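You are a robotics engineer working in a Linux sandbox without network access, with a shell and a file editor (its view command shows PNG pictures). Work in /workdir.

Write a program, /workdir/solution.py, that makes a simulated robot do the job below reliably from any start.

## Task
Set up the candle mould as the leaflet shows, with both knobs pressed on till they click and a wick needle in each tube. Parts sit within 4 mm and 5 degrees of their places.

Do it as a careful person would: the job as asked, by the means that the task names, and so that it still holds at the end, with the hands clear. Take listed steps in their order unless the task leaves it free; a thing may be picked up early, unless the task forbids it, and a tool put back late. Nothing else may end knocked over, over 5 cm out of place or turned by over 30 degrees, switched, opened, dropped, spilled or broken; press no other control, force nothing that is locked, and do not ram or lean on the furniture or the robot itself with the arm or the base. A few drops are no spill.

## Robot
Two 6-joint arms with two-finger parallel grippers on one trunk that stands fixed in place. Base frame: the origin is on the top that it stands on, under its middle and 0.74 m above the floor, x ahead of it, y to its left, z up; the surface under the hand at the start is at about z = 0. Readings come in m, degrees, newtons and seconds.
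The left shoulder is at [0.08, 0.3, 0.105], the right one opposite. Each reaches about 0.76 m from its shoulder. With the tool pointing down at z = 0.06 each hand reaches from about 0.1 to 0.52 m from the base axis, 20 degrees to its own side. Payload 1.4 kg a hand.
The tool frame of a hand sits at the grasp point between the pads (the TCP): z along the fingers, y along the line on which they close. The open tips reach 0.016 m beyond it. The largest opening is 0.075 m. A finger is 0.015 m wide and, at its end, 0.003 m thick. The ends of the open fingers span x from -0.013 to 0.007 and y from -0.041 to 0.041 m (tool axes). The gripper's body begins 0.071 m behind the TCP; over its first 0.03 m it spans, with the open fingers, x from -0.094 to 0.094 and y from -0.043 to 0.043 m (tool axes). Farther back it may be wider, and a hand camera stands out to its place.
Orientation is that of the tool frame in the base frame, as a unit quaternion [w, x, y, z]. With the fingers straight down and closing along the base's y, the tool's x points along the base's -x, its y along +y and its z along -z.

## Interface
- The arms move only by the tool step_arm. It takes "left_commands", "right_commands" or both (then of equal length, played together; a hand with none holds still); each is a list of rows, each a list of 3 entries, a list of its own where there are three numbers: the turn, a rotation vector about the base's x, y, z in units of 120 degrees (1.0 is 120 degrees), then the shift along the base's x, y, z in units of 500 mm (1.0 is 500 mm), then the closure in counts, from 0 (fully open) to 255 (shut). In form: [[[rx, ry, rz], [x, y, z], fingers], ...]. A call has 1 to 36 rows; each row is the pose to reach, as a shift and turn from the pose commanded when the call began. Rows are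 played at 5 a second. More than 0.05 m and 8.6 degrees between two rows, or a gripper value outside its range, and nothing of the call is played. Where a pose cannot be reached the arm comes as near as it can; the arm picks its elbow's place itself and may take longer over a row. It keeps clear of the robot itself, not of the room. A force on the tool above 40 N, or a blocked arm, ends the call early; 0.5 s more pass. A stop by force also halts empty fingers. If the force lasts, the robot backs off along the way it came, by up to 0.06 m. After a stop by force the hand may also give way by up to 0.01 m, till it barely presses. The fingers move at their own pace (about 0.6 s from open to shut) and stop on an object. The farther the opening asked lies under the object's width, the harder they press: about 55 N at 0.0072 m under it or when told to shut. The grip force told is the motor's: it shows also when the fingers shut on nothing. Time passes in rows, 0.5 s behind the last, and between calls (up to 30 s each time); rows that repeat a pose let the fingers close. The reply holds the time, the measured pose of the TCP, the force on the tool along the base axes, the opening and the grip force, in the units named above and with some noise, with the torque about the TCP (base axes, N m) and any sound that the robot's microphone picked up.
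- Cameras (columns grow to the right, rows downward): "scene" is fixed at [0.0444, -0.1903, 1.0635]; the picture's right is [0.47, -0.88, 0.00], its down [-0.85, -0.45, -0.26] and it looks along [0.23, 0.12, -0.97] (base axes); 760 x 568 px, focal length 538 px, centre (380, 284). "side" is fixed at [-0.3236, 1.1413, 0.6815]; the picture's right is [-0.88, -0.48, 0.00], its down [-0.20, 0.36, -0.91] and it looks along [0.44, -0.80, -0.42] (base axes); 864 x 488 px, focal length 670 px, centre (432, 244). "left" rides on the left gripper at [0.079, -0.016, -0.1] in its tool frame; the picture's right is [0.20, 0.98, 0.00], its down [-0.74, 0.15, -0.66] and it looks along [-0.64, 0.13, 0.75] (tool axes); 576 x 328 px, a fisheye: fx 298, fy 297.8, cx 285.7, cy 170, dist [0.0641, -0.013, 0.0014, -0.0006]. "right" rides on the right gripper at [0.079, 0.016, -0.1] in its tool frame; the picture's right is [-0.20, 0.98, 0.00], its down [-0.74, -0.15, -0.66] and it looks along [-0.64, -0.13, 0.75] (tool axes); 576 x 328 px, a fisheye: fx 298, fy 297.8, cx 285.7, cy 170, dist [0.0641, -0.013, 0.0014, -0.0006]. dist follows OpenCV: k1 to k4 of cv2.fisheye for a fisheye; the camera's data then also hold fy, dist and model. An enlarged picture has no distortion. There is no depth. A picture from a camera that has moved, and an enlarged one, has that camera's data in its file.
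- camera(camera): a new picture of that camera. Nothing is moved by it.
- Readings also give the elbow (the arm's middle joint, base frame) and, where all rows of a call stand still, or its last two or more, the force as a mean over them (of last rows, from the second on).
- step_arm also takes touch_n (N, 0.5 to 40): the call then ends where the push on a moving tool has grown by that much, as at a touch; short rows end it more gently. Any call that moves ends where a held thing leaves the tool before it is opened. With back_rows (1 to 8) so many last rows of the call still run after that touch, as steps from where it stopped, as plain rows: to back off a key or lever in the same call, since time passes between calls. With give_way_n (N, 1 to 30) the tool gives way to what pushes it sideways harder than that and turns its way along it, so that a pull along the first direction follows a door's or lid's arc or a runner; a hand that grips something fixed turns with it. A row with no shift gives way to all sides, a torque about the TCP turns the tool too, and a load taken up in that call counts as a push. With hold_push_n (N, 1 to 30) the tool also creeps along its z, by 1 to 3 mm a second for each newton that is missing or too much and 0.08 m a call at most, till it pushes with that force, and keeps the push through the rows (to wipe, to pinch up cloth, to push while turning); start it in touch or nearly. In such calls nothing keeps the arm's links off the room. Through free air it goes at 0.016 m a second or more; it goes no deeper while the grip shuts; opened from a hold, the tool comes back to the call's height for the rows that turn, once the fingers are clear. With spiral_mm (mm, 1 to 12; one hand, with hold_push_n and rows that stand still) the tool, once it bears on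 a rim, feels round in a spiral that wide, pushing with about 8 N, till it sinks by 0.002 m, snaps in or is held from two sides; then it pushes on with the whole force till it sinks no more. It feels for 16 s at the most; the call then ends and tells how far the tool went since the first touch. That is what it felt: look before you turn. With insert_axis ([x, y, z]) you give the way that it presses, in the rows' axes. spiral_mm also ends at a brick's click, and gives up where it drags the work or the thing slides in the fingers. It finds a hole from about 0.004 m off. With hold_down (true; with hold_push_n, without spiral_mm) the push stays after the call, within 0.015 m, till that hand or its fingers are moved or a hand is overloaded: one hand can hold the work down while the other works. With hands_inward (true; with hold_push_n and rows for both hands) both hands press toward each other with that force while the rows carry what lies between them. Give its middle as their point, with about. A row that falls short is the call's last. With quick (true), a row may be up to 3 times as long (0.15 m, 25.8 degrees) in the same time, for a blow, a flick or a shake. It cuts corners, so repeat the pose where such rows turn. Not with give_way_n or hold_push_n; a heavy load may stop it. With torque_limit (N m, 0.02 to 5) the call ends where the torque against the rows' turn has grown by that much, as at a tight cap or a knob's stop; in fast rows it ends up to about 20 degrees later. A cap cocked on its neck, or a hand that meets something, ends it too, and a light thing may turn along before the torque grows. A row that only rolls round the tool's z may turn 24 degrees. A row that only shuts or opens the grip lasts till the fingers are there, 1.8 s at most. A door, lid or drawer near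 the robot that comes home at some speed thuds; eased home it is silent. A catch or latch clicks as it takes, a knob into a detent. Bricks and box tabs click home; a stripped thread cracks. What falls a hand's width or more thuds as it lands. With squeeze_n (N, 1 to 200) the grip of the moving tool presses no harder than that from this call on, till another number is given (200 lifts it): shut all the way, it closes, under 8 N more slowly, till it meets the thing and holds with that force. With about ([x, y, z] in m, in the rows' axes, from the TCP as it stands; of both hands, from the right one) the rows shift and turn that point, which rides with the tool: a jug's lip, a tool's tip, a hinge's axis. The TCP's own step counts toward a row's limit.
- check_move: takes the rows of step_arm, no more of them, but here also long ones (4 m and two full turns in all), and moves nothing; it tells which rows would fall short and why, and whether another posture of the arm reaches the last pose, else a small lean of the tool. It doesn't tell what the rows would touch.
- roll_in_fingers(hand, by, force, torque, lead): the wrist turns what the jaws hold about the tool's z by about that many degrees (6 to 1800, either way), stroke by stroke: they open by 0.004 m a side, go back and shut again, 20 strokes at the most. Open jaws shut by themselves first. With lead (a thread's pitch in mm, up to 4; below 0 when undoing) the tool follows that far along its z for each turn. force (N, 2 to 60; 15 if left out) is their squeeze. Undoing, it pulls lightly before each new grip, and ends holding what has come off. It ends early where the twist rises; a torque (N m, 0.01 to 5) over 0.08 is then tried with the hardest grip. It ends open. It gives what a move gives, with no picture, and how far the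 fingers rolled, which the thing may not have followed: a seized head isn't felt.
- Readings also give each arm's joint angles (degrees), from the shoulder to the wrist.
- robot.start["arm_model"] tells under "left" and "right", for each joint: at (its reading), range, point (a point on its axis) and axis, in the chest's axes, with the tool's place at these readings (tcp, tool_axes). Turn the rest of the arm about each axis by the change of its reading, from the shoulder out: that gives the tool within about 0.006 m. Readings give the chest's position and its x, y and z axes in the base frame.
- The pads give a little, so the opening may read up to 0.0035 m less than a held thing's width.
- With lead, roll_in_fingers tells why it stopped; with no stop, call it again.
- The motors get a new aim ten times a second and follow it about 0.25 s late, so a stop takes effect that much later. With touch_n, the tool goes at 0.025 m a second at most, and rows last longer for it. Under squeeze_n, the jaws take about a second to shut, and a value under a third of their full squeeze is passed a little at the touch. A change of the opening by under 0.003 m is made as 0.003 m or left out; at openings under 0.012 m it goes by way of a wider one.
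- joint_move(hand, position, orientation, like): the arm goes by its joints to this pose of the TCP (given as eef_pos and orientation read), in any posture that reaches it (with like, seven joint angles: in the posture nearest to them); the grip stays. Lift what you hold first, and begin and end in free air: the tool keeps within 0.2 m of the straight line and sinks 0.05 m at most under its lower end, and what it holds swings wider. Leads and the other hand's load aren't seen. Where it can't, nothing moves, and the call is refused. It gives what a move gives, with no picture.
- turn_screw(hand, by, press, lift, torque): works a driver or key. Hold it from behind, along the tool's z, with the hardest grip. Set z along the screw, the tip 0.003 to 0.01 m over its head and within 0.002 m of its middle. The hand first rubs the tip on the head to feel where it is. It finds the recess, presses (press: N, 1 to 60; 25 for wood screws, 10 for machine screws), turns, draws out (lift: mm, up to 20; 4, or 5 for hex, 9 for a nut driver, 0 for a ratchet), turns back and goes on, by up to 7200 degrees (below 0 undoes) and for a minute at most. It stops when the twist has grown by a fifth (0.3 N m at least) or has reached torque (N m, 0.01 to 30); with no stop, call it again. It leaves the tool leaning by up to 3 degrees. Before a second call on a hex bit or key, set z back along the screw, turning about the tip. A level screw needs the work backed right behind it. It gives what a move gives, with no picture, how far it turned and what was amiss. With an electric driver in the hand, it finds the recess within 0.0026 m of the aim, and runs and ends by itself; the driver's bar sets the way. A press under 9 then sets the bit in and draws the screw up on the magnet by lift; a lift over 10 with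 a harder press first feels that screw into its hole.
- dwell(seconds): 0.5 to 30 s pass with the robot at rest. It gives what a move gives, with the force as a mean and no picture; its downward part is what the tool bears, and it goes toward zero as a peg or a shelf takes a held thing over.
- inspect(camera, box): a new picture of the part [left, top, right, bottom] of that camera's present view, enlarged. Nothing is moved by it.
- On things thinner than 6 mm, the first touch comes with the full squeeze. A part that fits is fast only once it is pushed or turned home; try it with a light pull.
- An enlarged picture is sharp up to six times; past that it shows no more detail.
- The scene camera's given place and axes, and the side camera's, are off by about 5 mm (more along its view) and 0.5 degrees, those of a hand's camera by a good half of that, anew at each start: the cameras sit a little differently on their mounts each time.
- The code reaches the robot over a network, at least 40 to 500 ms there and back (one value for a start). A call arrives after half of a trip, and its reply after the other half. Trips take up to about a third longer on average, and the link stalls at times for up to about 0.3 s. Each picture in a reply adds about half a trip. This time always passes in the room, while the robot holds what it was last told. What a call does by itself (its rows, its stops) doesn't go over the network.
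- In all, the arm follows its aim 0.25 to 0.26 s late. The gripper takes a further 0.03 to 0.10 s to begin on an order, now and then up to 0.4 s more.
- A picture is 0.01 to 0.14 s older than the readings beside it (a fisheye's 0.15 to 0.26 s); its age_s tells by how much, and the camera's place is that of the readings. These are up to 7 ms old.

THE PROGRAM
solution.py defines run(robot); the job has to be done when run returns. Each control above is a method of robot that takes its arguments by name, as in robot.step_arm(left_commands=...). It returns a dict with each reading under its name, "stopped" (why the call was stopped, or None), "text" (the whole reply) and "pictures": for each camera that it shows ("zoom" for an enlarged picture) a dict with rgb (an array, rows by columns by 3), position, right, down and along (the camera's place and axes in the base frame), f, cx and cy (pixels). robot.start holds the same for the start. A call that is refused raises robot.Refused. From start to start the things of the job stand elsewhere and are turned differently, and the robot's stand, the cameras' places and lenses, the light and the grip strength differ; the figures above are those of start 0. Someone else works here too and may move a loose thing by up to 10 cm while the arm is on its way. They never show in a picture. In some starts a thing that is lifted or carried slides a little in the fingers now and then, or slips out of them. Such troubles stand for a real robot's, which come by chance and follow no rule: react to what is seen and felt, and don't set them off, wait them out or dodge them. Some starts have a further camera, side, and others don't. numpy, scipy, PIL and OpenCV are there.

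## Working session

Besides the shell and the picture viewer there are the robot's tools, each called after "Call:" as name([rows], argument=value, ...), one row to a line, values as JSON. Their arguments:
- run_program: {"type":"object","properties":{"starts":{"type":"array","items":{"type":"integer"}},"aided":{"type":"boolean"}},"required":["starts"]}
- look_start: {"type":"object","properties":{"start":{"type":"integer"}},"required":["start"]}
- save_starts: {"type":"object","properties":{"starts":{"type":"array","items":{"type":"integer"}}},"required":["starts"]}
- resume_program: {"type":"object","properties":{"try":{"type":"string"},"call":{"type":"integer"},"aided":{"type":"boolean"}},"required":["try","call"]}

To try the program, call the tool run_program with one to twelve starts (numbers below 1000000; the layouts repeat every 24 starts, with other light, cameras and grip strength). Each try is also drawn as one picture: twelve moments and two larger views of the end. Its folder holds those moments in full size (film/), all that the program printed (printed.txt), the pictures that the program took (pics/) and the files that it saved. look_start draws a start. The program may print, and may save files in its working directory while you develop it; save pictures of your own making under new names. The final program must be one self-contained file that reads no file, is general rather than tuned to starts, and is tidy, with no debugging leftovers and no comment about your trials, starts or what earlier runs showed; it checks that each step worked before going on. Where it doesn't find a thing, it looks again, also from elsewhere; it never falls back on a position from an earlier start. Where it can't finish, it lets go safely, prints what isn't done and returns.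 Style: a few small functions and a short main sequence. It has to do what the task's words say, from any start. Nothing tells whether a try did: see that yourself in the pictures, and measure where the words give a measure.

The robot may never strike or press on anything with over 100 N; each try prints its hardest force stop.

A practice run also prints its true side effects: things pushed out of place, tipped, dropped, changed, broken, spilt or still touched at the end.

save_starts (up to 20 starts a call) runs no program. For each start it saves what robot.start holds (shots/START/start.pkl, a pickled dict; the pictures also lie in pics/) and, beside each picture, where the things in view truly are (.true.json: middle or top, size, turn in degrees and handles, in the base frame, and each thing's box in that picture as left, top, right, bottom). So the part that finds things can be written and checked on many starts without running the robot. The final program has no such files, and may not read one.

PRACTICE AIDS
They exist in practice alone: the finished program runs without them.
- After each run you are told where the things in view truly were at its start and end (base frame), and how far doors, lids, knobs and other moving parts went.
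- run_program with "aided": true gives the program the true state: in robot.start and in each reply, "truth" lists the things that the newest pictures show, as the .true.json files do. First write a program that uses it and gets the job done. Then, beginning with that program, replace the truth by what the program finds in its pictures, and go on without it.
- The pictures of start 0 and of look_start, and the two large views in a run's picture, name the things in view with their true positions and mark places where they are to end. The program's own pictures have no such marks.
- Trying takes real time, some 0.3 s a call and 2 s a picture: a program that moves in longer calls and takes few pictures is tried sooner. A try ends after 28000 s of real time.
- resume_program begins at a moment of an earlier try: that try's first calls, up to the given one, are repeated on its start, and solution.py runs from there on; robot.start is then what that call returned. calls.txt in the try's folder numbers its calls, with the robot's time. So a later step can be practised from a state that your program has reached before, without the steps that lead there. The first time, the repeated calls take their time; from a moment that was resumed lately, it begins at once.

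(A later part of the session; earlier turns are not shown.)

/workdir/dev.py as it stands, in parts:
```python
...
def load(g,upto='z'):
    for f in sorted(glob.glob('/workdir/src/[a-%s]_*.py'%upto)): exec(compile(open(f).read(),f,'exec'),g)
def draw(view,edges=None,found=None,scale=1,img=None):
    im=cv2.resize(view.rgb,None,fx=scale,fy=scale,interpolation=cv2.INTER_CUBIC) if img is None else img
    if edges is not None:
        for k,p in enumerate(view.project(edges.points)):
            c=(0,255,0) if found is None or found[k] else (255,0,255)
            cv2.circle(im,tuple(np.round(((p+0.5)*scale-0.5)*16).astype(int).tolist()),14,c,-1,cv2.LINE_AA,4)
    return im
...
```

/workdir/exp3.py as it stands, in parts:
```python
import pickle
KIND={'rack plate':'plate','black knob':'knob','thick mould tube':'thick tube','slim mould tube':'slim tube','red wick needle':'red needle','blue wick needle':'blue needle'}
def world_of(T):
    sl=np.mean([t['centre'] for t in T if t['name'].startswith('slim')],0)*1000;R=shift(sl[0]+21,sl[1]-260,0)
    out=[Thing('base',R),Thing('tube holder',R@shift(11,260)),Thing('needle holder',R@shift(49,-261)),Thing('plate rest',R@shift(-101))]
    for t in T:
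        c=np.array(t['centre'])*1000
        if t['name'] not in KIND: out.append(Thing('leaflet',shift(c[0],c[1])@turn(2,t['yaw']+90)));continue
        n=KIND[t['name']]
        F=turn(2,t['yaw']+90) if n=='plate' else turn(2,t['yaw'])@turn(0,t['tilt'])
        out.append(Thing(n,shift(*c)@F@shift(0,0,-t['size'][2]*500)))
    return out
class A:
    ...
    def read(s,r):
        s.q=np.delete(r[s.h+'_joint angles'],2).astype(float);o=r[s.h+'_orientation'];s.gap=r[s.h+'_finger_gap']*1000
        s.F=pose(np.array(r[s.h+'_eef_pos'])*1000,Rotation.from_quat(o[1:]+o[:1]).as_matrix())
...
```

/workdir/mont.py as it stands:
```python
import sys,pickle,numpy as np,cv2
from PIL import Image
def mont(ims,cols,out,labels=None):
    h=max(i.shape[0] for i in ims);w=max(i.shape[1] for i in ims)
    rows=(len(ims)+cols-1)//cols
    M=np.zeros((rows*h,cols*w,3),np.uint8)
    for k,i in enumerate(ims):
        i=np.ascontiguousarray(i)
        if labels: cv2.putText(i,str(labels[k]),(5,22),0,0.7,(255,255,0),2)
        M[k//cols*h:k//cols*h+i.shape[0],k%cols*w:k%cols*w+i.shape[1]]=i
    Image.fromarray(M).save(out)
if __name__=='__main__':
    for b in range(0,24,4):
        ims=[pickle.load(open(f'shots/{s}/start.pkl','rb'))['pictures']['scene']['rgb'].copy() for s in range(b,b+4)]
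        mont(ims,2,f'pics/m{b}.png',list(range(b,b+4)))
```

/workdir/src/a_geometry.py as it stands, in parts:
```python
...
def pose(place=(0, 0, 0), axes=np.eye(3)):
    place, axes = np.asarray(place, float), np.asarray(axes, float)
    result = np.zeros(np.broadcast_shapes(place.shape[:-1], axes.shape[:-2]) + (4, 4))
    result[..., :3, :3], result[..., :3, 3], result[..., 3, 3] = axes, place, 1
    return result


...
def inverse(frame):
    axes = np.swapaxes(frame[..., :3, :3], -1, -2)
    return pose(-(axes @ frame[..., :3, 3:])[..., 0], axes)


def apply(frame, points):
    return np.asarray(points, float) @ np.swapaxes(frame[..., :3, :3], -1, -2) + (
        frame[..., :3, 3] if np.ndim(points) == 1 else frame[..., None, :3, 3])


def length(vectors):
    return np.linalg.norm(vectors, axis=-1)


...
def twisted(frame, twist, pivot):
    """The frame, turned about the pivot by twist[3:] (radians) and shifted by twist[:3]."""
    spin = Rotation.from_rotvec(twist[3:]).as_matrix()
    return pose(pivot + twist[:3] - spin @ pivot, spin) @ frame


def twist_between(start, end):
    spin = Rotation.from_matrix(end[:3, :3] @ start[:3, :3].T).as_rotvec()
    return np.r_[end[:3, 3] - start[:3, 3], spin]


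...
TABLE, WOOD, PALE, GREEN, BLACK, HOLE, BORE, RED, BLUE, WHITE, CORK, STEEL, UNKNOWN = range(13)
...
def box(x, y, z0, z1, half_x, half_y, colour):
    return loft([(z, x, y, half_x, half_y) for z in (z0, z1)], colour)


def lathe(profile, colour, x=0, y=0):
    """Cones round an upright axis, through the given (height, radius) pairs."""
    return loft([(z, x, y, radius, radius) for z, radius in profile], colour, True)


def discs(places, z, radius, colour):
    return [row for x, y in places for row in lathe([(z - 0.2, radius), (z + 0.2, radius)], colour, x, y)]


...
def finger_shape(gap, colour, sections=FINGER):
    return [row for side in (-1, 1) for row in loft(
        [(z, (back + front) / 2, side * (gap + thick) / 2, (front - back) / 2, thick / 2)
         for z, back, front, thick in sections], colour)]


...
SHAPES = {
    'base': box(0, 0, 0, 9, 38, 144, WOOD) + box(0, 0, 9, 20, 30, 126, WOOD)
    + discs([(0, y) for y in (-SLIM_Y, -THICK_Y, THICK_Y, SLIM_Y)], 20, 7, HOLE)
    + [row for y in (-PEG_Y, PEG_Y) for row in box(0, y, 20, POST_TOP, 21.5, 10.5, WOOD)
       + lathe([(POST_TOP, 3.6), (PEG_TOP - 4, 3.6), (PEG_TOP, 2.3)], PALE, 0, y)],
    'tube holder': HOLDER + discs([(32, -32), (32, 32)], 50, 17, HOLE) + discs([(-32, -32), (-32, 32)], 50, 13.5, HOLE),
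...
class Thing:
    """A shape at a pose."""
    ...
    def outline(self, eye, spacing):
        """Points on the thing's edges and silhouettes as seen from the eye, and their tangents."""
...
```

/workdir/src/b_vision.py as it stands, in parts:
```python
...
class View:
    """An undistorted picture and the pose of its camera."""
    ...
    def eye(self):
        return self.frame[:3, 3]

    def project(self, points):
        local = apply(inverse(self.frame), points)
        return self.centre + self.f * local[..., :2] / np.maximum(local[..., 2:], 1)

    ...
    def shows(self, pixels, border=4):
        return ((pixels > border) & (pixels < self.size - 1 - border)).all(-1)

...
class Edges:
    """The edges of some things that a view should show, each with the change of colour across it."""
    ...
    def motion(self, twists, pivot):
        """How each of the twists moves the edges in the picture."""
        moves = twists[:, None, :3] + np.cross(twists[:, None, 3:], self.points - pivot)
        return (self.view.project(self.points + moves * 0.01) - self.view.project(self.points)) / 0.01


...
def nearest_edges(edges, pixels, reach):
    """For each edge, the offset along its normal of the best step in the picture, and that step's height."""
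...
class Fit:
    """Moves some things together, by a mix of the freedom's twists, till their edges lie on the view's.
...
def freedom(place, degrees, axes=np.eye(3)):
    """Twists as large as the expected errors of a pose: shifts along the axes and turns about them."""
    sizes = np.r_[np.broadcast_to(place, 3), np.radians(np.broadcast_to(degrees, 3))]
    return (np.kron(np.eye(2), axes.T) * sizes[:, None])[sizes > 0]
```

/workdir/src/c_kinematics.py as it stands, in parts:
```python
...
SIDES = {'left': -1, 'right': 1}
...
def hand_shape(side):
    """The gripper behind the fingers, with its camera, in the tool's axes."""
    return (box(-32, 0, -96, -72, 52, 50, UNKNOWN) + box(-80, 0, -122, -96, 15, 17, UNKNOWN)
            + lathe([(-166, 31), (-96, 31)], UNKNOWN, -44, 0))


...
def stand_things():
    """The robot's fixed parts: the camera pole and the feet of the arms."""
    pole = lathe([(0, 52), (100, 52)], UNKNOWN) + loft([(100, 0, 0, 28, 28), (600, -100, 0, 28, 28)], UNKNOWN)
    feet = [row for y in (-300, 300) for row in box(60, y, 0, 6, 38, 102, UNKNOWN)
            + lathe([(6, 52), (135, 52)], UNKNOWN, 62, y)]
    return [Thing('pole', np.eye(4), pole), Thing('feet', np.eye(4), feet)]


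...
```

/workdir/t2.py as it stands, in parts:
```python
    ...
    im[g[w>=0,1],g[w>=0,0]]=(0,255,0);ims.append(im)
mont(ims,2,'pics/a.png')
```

```bash
cd /workdir; cat > t.py <<'E'
from dev import *;load(globals())
src=open('exp3.py').read();exec(src[:src.index('class A')])
out=[];ims=[]
for f in sorted(glob.glob('runs/007*/exp3.pkl')):
    T,log=pickle.load(open(f,'rb'));W=world_of(T);fix=W[:4];oth=W[4:]+stand_things()
    for k,l in enumerate(log):
        if l[0]=='scene': continue
        side=SIDES[l[0]];v=View(l[1]);tool=l[3];mount=inverse(tool)@v.frame
        hand=[Thing('hand',tool,hand_shape(side)+finger_shape(l[4],UNKNOWN))]
        t=time.time();wrist=apply(tool,[-44,0,-166.])
        v0=v.frame.copy();tot=np.eye(4)
        for fr,tr in ((freedom(6,3),4000),(freedom(2,0.7),500)):
            hand=[Thing('hand',v.frame@inverse(mount),hand_shape(side)+finger_shape(l[4],UNKNOWN))]
            ft=Fit(v,fix,oth+hand,fr,wrist,3,tr);v.frame=inverse(ft.motion)@v.frame
        true=v.frame@inverse(mount);d=twist_between(np.eye(4),inverse(tool)@true)
        print(f[5:16],l[0][0],k,'q%.2f seen%4.0f t%.1f'%(ft.quality,ft.seen,time.time()-t),np.round(l[2]).astype(int),np.round(d[:3],1),np.degrees(d[3:]).round(2)) if f.count('start3') else 0
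        out.append((f,side,l[2],tool,true,ft.quality,ft.seen,l[1],l[5]))
        if k%9==2 and len(ims)<6: ims.append(draw(v,Edges(v,fix,oth+hand,3)))
pickle.dump(out,open('calib.pkl','wb'));mont(ims,3,'pics/a.png')
print(np.sort([o[5] for o in out]).round(2))
E
python3 t.py
```

```text
007_start3/ l 1 q0.62 seen2122 t0.4 [ 2 20 70 75 55 84] [-4.9 -0.3  0.3] [ 1.45 -0.95 -2.07]
007_start3/ l 2 q0.62 seen2124 t0.4 [ 2 20 70 74 54 84] [-4.  -0.6  0. ] [ 1.48 -1.   -1.99]
007_start3/ l 3 q0.57 seen2136 t0.4 [ 2 20 70 75 55 85] [-4.2  0.4  1.4] [ 1.44 -0.75 -1.96]
007_start3/ l 4 q0.62 seen2097 t0.4 [  19   19   87   72   50 -106] [-1.4 -7.5  4. ] [-0.8   1.03 -1.99]
007_start3/ l 5 q0.73 seen1956 t0.5 [ 54 -17  96  72 121   4] [-3.1 -5.  -5. ] [ 0.04 -2.22 -4.18]
007_start3/ l 6 q0.69 seen2307 t0.5 [ 63   2 104  74 125  -4] [ -3.1 -10.9  -3.3] [-1.44 -2.43 -4.34]
007_start3/ l 7 q0.58 seen2763 t0.6 [16 -6 93 68 66  9] [ 0.3 -4.2 -0.2] [-0.19 -2.09 -1.48]
007_start3/ l 8 q0.66 seen 859 t0.3 [ 45  15  64  82 115  42] [-2.3 -6.3 -3.5] [ 1.29 -1.14 -3.65]
007_start3/ l 9 q0.76 seen2582 t0.5 [ 71 -12 112  62 100  28] [ -0.7 -11.6  -2.8] [ 0.57 -2.62 -3.15]
007_start3/ l 10 q0.73 seen2547 t0.6 [ 71 -13 112  61 100  28] [ -0.8 -12.   -2.4] [ 0.63 -2.63 -3.15]
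007_start3/ l 11 q0.76 seen2610 t0.5 [ 72 -12 113  62 101  28] [ -0.2 -13.3  -2.6] [ 0.52 -2.65 -2.96]
007_start3/ l 12 q0.61 seen1883 t0.4 [  74   -4  103   57  135 -106] [ -3.6  -0.1 -11.5] [-1.58  1.27 -3.94]
007_start3/ l 13 q0.51 seen1622 t0.4 [10 15 90 64 68 97] [-0.6 -1.7  3.4] [ 0.86 -1.46 -2.34]
007_start3/ l 14 q0.54 seen2465 t0.6 [ 32  -3 111  64  81  36] [-0.8 -4.4  1.5] [ 0.61 -2.59 -2.14]
007_start3/ l 15 q0.68 seen3025 t0.6 [-11 -20 108  70  53 -40] [ 1.9 -2.1 -2.8] [-1.27 -0.65 -1.52]
007_start3/ l 16 q0.73 seen2352 t0.5 [ 41   5  95  72 114  21] [-0.3 -7.6 -2.2] [ 0.06 -2.64 -3.69]
007_start3/ l 17 q0.77 seen2359 t0.4 [63 -1 99 58 99 42] [  0.6 -11.2  -4.3] [ 1.07 -2.06 -3.29]
007_start3/ l 18 q0.73 seen2295 t0.4 [62 -2 99 57 98 41] [  0.7 -11.3  -4.1] [ 1.19 -2.08 -3.24]
007_start3/ l 19 q0.76 seen2354 t0.5 [ 63  -1 100  58  99  42] [  2.2 -12.2  -4.1] [ 1.22 -2.11 -2.99]
007_start3/ l 20 q0.70 seen2994 t0.6 [ 48 -14 105  53  98  59] [ 2.3 -9.6 -6. ] [ 1.71 -1.71 -2.91]
007_start3/ l 21 q0.58 seen1399 t0.3 [ 47  10 100  69  87 -81] [-6.4 -5.1  6.3] [-3.02 -0.63 -2.6 ]
007_start3/ l 22 q0.74 seen 960 t0.3 [ 4 12 93 56 53 22] [-3.6  2.   5.4] [ 0.36  0.26 -3.04]
007_start3/ l 23 q0.40 seen2000 t0.5 [ 41  19  82  81 105  76] [ 2.  -7.6  3.1] [ 1.81 -2.38 -3.61]
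007_start3/ l 24 q0.72 seen2633 t0.6 [ 65   6 106  54 110  55] [  2.2 -10.2  -3.8] [ 1.59 -2.02 -3.47]
007_start3/ l 25 q0.61 seen2035 t0.4 [ 49   0  88  71  96 -34] [-5.6 -9.9  0.5] [-2.31 -2.04 -2.51]
007_start3/ l 26 q0.62 seen2029 t0.4 [ 48  -1  88  71  96 -34] [-4.8 -8.3  0.4] [-2.21 -1.99 -2.74]
007_start3/ l 27 q0.63 seen2080 t0.4 [ 49  -1  88  71  96 -34] [-5.7 -9.9  0.8] [-2.3  -1.99 -2.51]
007_start3/ l 28 q0.64 seen3094 t0.7 [ 27 -14 104  78  83 -14] [-0.3 -5.6 -0. ] [-1.48 -2.21 -2.27]
007_start3/ l 29 q0.72 seen2218 t0.4 [ 73 -10  96  77 103 -28] [-6.2 -9.7 -1.5] [-1.74 -2.22 -3.24]
007_start3/ l 30 q0.64 seen2045 t0.4 [ 66 -13 106  64 104 -91] [-6.8 -1.8 -5.9] [-2.17  0.51 -3.49]
007_start3/ r 31 q0.74 seen2622 t0.5 [44 16 75 51 69 90] [ 1.9 -4.5  2.1] [ 0.01 -0.73 -3.32]
007_start3/ r 32 q0.72 seen2737 t0.5 [44 16 75 51 68 89] [ 3.1 -4.4  2.4] [-0.1  -0.92 -3.46]
007_start3/ r 33 q0.76 seen2545 t0.5 [44 17 75 51 69 90] [ 4.  -5.2  2.8] [ 0.04 -0.67 -3.5 ]
007_start3/ r 34 q0.78 seen3555 t0.7 [ 69  -8 104  39 103  63] [ 5.1 -0.   2.9] [ 0.7   0.02 -3.34]
007_start3/ r 35 q0.60 seen2393 t0.5 [ 37   8  93  64  49 -28] [-2.5  0.1  5.3] [ 0.51 -0.45 -3.49]
007_start3/ r 36 q0.78 seen2962 t0.6 [ 71 -18 125  22 122  44] [ 3.   1.9 -0.6] [ 0.24  0.28 -3.69]
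007_start3/ r 37 q0.71 seen1402 t0.3 [ 72  -4 131 -14 119 -22] [-1.2  4.2  1.3] [-0.18  0.17 -3.82]
007_start3/ r 38 q0.54 seen1980 t0.4 [53 17 81 58 99 90] [ 3.7 -2.9  1.6] [ 0.17 -0.3  -3.13]
007_start3/ r 39 q0.72 seen2128 t0.4 [  60    6   88   53  102 -107] [-9.8 -0.   3.4] [-0.    0.08 -2.82]
007_start3/ r 40 q0.74 seen2122 t0.4 [  60    6   88   52  102 -108] [-8.8 -0.5  3.5] [ 0.01 -0.07 -2.84]
007_start3/ r 41 q0.71 seen2219 t0.5 [  60    6   88   53  102 -107] [-10.6  -2.6   1.8] [-0.24 -0.09 -3.14]
007_start3/ r 42 q0.57 seen1546 t0.3 [ 18 -11 110  62  63 105] [ 0.2 -4.6 -2.1] [-0.76  0.62 -2.61]
007_start3/ r 43 q0.67 seen2171 t0.4 [ 66  -9 104  46  78 -26] [-2.7  2.2  3.9] [-0.18  0.56 -2.7 ]
007_start3/ r 44 q0.71 seen2326 t0.5 [ 64   1  84  74  82 -65] [-7.9  1.1  5.3] [-0.26 -0.05 -2.63]
007_start3/ r 45 q0.53 seen1276 t0.3 [ 65   8 111   8 114 -31] [-1.1  6.2  9.3] [-0.67 -1.57 -3.37]
007_start3/ r 46 q0.66 seen2580 t0.5 [ 72  18  88  76 121   0] [-3.4  4.3  1.6] [-0.04  0.66 -2.19]
007_start3/ r 47 q0.78 seen1694 t0.3 [ 47  14  79  53  58 -59] [-4.5  4.   5.2] [ 0.26  0.25 -2.98]
007_start3/ r 48 q0.81 seen1694 t0.3 [ 47  14  79  52  57 -60] [-3.5  2.6  3.7] [ 0.35  0.32 -2.81]
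007_start3/ r 49 q0.78 seen1669 t0.3 [ 47  15  79  53  58 -59] [-4.3  3.6  5.2] [ 0.13  0.22 -2.87]
007_start3/ r 50 q0.65 seen2096 t0.4 [ 67  11 101  51  98  19] [-0.6  2.   2.6] [ 0.49  0.78 -2.46]
007_start3/ r 51 q0.82 seen2603 t0.5 [ 72  -7 119  10 108  53] [ 4.9 -1.9  2.1] [ 0.4   0.26 -3.76]
007_start3/ r 52 q0.63 seen2962 t0.6 [40 22 75 74 68 51] [0.9 0.2 2.5] [-0.02 -0.85 -2.74]
007_start3/ r 53 q0.71 seen1677 t0.4 [ 21  12  89  43  32 -73] [-5.6  2.3  2.1] [ 0.14 -0.51 -2.73]
007_start3/ r 54 q0.65 seen2585 t0.5 [44 14 89 63 48 91] [-0.8 -2.1  3.5] [-0.21 -1.06 -2.94]
007_start3/ r 55 q0.77 seen1623 t0.4 [ 58   7 107  13  77 -63] [-3.2  4.9  3.6] [-0.08  0.4  -3.37]
007_start3/ r 56 q0.79 seen1620 t0.4 [ 58   7 107  12  77 -64] [-3.4  4.4  3.1] [-0.17  0.37 -3.38]
007_start3/ r 57 q0.77 seen1653 t0.4 [ 58   8 107  13  78 -63] [-5.3  5.8  3.4] [-0.21  0.42 -3.67]
007_start3/ r 58 q0.74 seen2801 t0.6 [ 56  21  67  82 100 -48] [-7.4  3.1  1.3] [-0.42 -0.07 -2.4 ]
007_start3/ r 59 q0.70 seen2141 t0.5 [ 43 -20 135  24  65 -13] [-2.4  1.6 -0.1] [-0.66  0.32 -2.68]
007_start3/ r 60 q0.67 seen2599 t0.5 [ 60   0  90  52 111  -8] [-2.2  4.6  1.2] [-0.14  0.18 -2.97]
[0.35 0.38 0.4  0.47 0.48 0.48 0.51 0.51 0.52 0.53 0.54 0.54 0.54 0.54 0.54 0.54 0.54 0.55 0.55 0.55 0.56 0.56 0.56 0.56 0.56 0.56 0.56 0.57 0.57 0.57 0.57 0.57 0.58 0.58 0.58 0.58 0.58 0.58 0.58
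 0.58 0.59 0.59 0.59 0.59 0.59 0.6  0.6  0.6  0.6  0.61 0.61 0.61 0.61 0.61 0.61 0.61 0.61 0.61 0.62 0.62 0.62 0.62 0.62 0.62 0.62 0.62 0.62 0.62 0.62 0.62 0.62 0.63 0.63 0.63 0.63 0.63 0.63 0.63
 0.64 0.64 0.64 0.64 0.64 0.64 0.64 0.64 0.65 0.65 0.65 0.65 0.65 0.65 0.65 0.66 0.66 0.66 0.66 0.66 0.66 0.66 0.67 0.67 0.67 0.67 0.67 0.67 0.67 0.68 0.68 0.68 0.68 0.68 0.68 0.68 0.68 0.68 0.68
 0.68 0.69 0.69 0.69 0.69 0.69 0.69 0.7  0.7  0.7  0.7  0.7  0.7  0.7  0.71 0.71 0.71 0.71 0.71 0.71 0.72 0.72 0.72 0.72 0.72 0.72 0.72 0.72 0.73 0.73 0.73 0.73 0.73 0.73 0.73 0.73 0.73 0.73 0.73
 0.74 0.74 0.74 0.74 0.75 0.76 0.76 0.76 0.76 0.76 0.76 0.77 0.77 0.77 0.78 0.78 0.78 0.78 0.78 0.79 0.79 0.81 0.82 0.87]
```

View /workdir/pics/a.png

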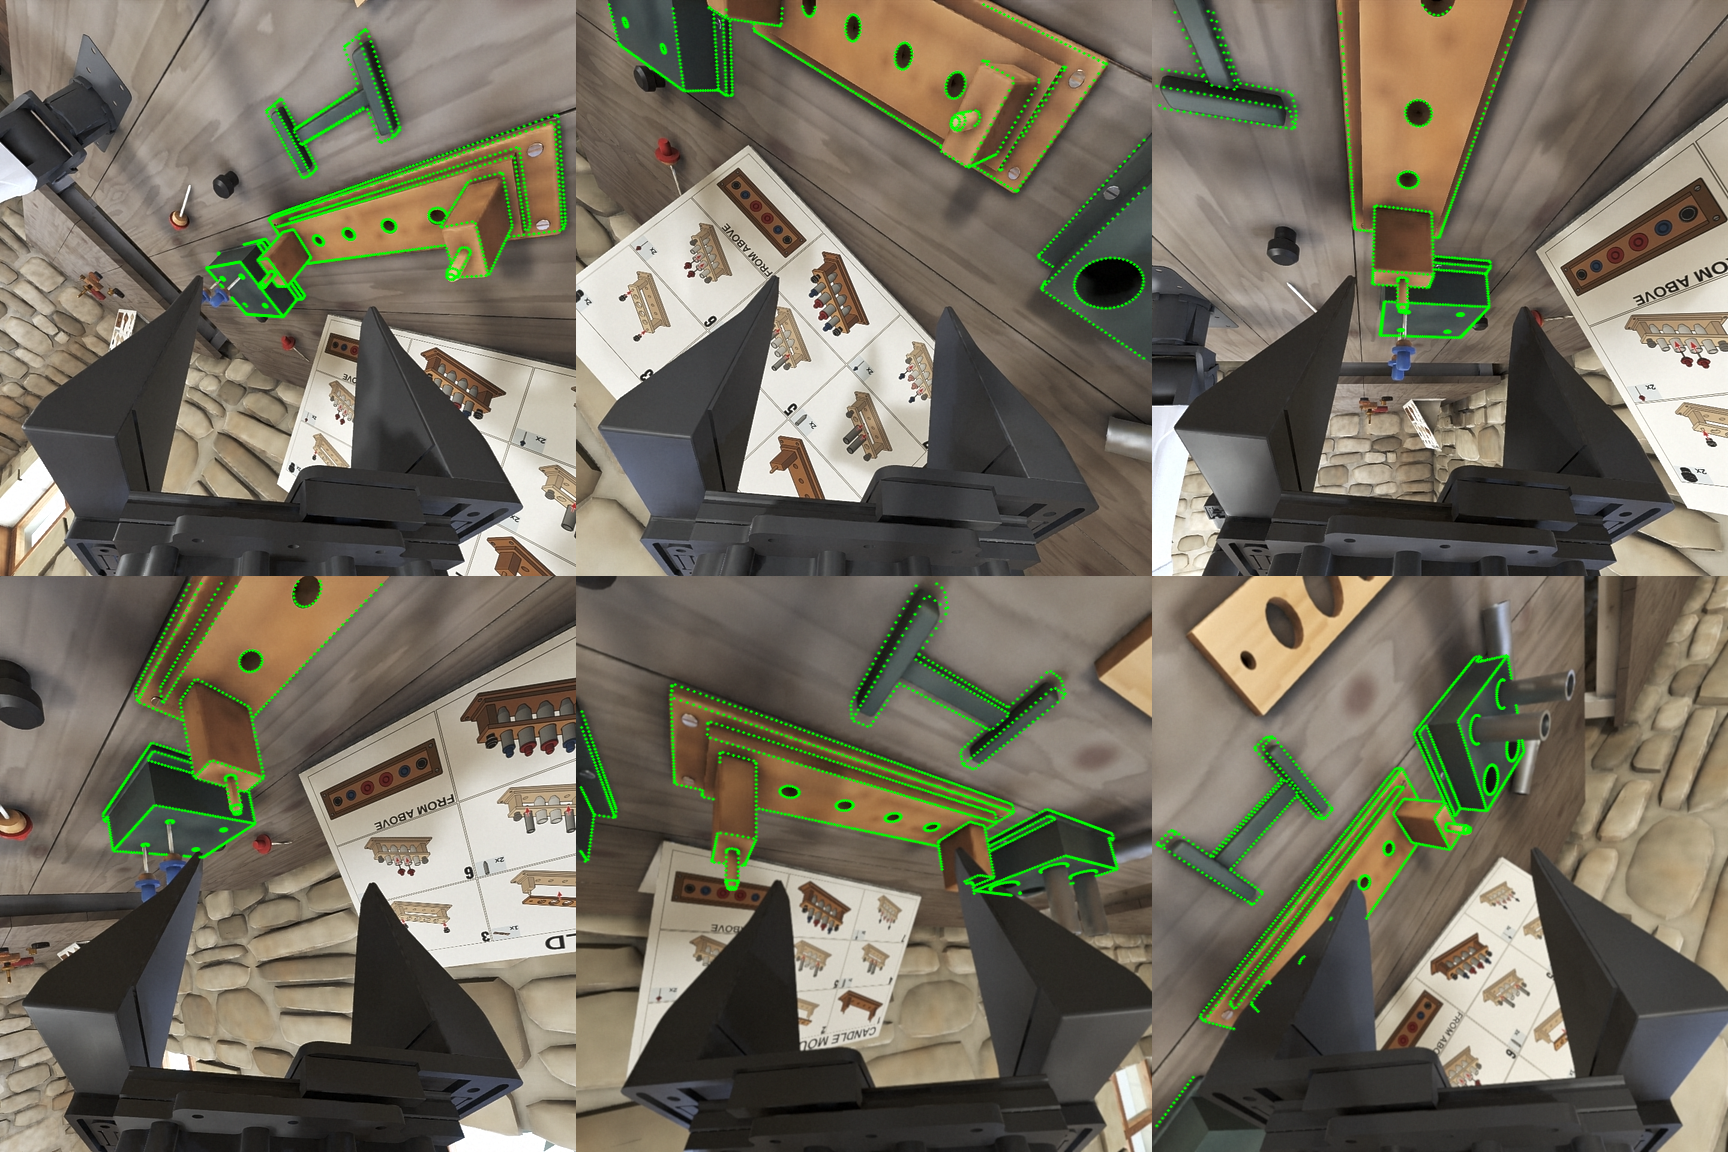

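```bash
cd /workdir
cat > ba.py <<'E'
from dev import *;load(globals())
from scipy.spatial import cKDTree
import scipy.sparse as sp, scipy.sparse.linalg as spl
src=open('exp3.py').read();exec(src[:src.index('class A')])
D=dict(fz=9,fx=38,fy=144,sz=20,sx=30,sy=126,hr=7,ty=24,ly=69.5,py=108,pz=74,px=21.5,pw=10.5,gr=3.6,gz=99,gc=4,gt=2.3,
 Hz0=8,Hx=58,Hy0=72,Hz=50,Hw=58,Hx0=58,Tr=17,Sr=13.5,Nr=3.3,THx=11,THy=260,NHx=49,NHy=-261,Rx=-101,Ry=46,Rz=12,Rl=33,Rw=6,Rb=5,Rbw=7,
 Pr0=4.7,Pr1=16.5,Pr2=13,k0=8.5,kz=14,kz2=25,kt=8.7,kr=13,t0=3,tz=30,tw=0.4,tb=3,n0=0.8,nz=5,nr=2,c0=75,cr0=8,c1=79,cr1=4.5,d0=84,d1=88,hh=7.5,h1=104,ht=5.5)
def shapes(d):
    g=type('o',(),d);H=box(0,0,0,g.Hz0,g.Hx0,g.Hy0,GREEN)+box(0,0,g.Hz0,g.Hz,g.Hx,g.Hw,GREEN)
    def mv(rows,x,y):
        r=np.array(rows);r[:,[1,6]]+=x;r[:,[2,7]]+=y;return r
    tube=lambda R:lathe([(0,g.t0),(g.tz,R-g.tw),(118,R-g.tw)],STEEL)+discs([(0,0)],118,R-g.tb,HOLE)
    nd=lambda R,c:lathe([(0,g.n0),(g.nz,g.nr),(g.c0,g.nr)],WHITE)+lathe([(g.c0,R-g.cr0),(g.c1,R-g.cr1),(g.d0,R-g.cr1)],CORK)+lathe([(g.d0,R),(g.d1,R),(g.d1,g.hh),(g.h1,g.hh),(108,g.ht)],c)
    return {'base':box(0,0,0,g.fz,g.fx,g.fy,WOOD)+box(0,0,g.fz,g.sz,g.sx,g.sy,WOOD)+discs([(0,y) for y in(-g.ly,-g.ty,g.ty,g.ly)],g.sz,g.hr,HOLE)+[r for y in(-g.py,g.py) for r in box(0,y,g.sz,g.pz,g.px,g.pw,WOOD)+lathe([(g.pz,g.gr),(g.gz-g.gc,g.gr),(g.gz,g.gt)],PALE,0,y)],
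    'tube holder':mv(H+discs([(32,-32),(32,32)],g.Hz,g.Tr,HOLE)+discs([(-32,-32),(-32,32)],g.Hz,g.Sr,HOLE),g.THx-11,g.THy-260),
    'needle holder':mv(H+discs([(x,y) for x in(-32,32) for y in(-32,32)],g.Hz,g.Nr,HOLE),g.NHx-49,g.NHy+261),
    'plate rest':mv(box(0,-g.Ry,0,g.Rz,g.Rl,g.Rw,GREEN)+box(0,g.Ry,0,g.Rz,g.Rl,g.Rw,GREEN)+box(0,0,0,g.Rb,g.Rbw,g.Ry-g.Rw,GREEN),g.Rx+101,0),
    'plate':box(0,0,0,12,24,125,PALE)+discs([(0,-g.py),(0,g.py)],12,g.Pr0,BORE)+discs([(0,-g.ty),(0,g.ty)],12,g.Pr1,BORE)+discs([(0,-g.ly),(0,g.ly)],12,g.Pr2,BORE),
    'knob':lathe([(0,g.k0),(g.kz,g.k0),(g.kz,g.kr),(g.kz2,g.kr),(30,g.kt)],BLACK),'thick tube':tube(15.5),'slim tube':tube(12),'red needle':nd(16.5,RED),'blue needle':nd(13,BLUE),'leaflet':SHAPES['leaflet']}
Ws={};Vs=[]
for f in sorted(glob.glob('runs/007*/exp3.pkl')): Ws[f.split('/')[1][4:]]=world_of(pickle.load(open(f,'rb'))[0])
for k,o in enumerate(pickle.load(open('calib.pkl','rb'))):
    if k%2: continue
    v=View(o[7]);v.frame=o[4]@inverse(o[3])@v.frame;Vs.append((o[0].split('/')[1][4:],v,[Thing('hand',o[4],hand_shape(o[1])+finger_shape(75,UNKNOWN))],1.5))
for f in glob.glob('runs/005*/*.pkl'):
    s=f.split('/')[1][4:];log=pickle.load(open(f,'rb'))[2]
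    for cam in('scene','side'):
        v=View([l for l in log if l[:2]==('full',cam)][0][2]);ft=Fit(v,Ws[s][:4],Ws[s][4:],freedom(5,0.5),v.eye,3);M=inverse(ft.motion)
        for l in log:
            if l[:2]==('zoom',cam):
                v=View(l[2]);v.frame=M@v.frame;v.frame=inverse(Fit(v,Ws[s][:4],Ws[s][4:],freedom(2,0),v.eye,3,500).motion)@v.frame;Vs.append((s,v,[],1))
names=list(D);nd=len(D);obj=[(s,i) for s in Ws for i,t in enumerate(Ws[s]) if i>3 and t.name!='leaflet']
for s,i in obj:
    if Ws[s][i].name=='blue needle':
        c=Ws[s][i].middle;Ws[s][i].frame=twisted(pose(c-54*Z),np.array([0,0,0,0.035,-0.035,0]),c)
for it,reach in enumerate((6,5,4,3,3,2,2,2)):
    S=shapes(D);Sp=[shapes({**D,n:D[n]+0.02}) for n in names];N=nd+6*len(obj)+6*len(Vs);H=np.zeros((N,N));b=np.zeros(N);tot=0;good=0
    for vi,(s,v,hand,spc) in enumerate(Vs):
        W=[Thing(t.name,t.frame,S[t.name]) for t in Ws[s]]
        for i,t in enumerate(W):
            if t.name=='leaflet' or not v.shows(v.project(t.middle),-250) or length(t.middle-v.eye)>(400 if hand else 3000): continue
            E=Edges(v,[t],W[:i]+W[i+1:]+hand,spc*1.3)
            if len(E.points)<5: continue
            px=v.project(E.points);off,h=nearest_edges(E,px,reach);w=E.weight*h/(h+.15)/(1+(2.5*off/reach)**2)**2
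            tot+=len(off);good+=((abs(off)<1)&(h>.1)).sum()
            cols=[];J=[]
            P0=t.outline(v.eye,spc*1.3)[0];idx=cKDTree(P0).query(E.points)[1]
            for k in range(nd):
                if not np.array_equal(Sp[k][t.name],S[t.name]):
                    P1=Thing(t.name,t.frame,Sp[k][t.name]).outline(v.eye,spc*1.3)[0]
                    if len(P1)!=len(P0): continue
                    j=((v.project(P1[idx])-px)*E.normals).sum(1)/0.02;J.append(np.where(abs(j)<20,j,0));cols.append(k)
            J+=list(-(E.motion(freedom(1,1),v.eye)*E.normals).sum(-1));cols+=list(nd+6*len(obj)+6*vi+np.arange(6))
            if i>3: J+=list((E.motion(freedom(1,1),t.middle)*E.normals).sum(-1));cols+=list(nd+6*obj.index((s,i))+np.arange(6))
            J=np.array(J);H[np.ix_(cols,cols)]+=J*w@J.T;b[cols]+=J*w@off
        v.cache={}
    damp=np.r_[np.full(nd,3.),np.full(6*len(obj),1.),np.concatenate([[.3]*6 if h else [3]*3+[100]*3 for _,_,h,_ in Vs])]
    for n in('THx','THy','py','Hz'): damp[names.index(n)]=1e7 if n[0]!='T' or n=='THx' else 3
    x=np.linalg.solve(H+np.diag(damp),b);u=np.r_[1,1,1,np.radians([1,1,1])]
    for k,n in enumerate(names): D[n]+=x[k]
    for k,(s,i) in enumerate(obj): t=Ws[s][i];t.frame=twisted(t.frame,x[nd+6*k:][:6]*u,t.middle)
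    for k,(s,v,hand,_) in enumerate(Vs):
        M=twisted(np.eye(4),x[nd+6*len(obj)+6*k:][:6]*u,v.eye);v.frame=M@v.frame
        for h in hand: h.frame=M@h.frame
    print(it,good/tot,flush=True)
print({n:round(float(D[n]),1) for n in D})
for s in list(Ws)[-1:]:
    for t in Ws[s][4:]: print(t.name,t.frame[:3,3],t.axis)
E
time python3 ba.py
```

```text
Traceback (most recent call last):
  File "/workdir/ba.py", line 37, in <module>
    S=shapes(D);Sp=[shapes({**D,n:D[n]+0.02}) for n in names];N=nd+6*len(obj)+6*len(Vs);H=np.zeros((N,N));b=np.zeros(N);tot=0;good=0
                    ~~~~~~^^^^^^^^^^^^^^^^^^^
  File "/workdir/ba.py", line 17, in shapes
    'plate rest':mv(box(0,-g.Ry,0,g.Rz,g.Rl,g.Rw,GREEN)+box(0,g.Ry,0,g.Rz,g.Rl,g.Rw,GREEN)+box(0,0,0,g.Rb,g.Rbw,g.Ry-g.Rw,GREEN),g.Rx+101,0),
                 ~~^^^^^^^^^^^^^^^^^^^^^^^^^^^^^^^^^^^^^^^^^^^^^^^^^^^^^^^^^^^^^^^^^^^^^^^^^^^^^^^^^^^^^^^^^^^^^^^^^^^^^^^^^^^^^^^^^^^^^^^^^
  File "/workdir/ba.py", line 11, in mv
    r=np.array(rows);r[:,[1,6]]+=x;r[:,[2,7]]+=y;return r
                     ^^^^^^^^^^^^^
numpy._core._exceptions._UFuncOutputCastingError: Cannot cast ufunc 'add' output from dtype('float64') to dtype('int64') with casting rule 'same_kind'

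real	0m6.495s
user	0m8.877s
sys	0m1.976s
```

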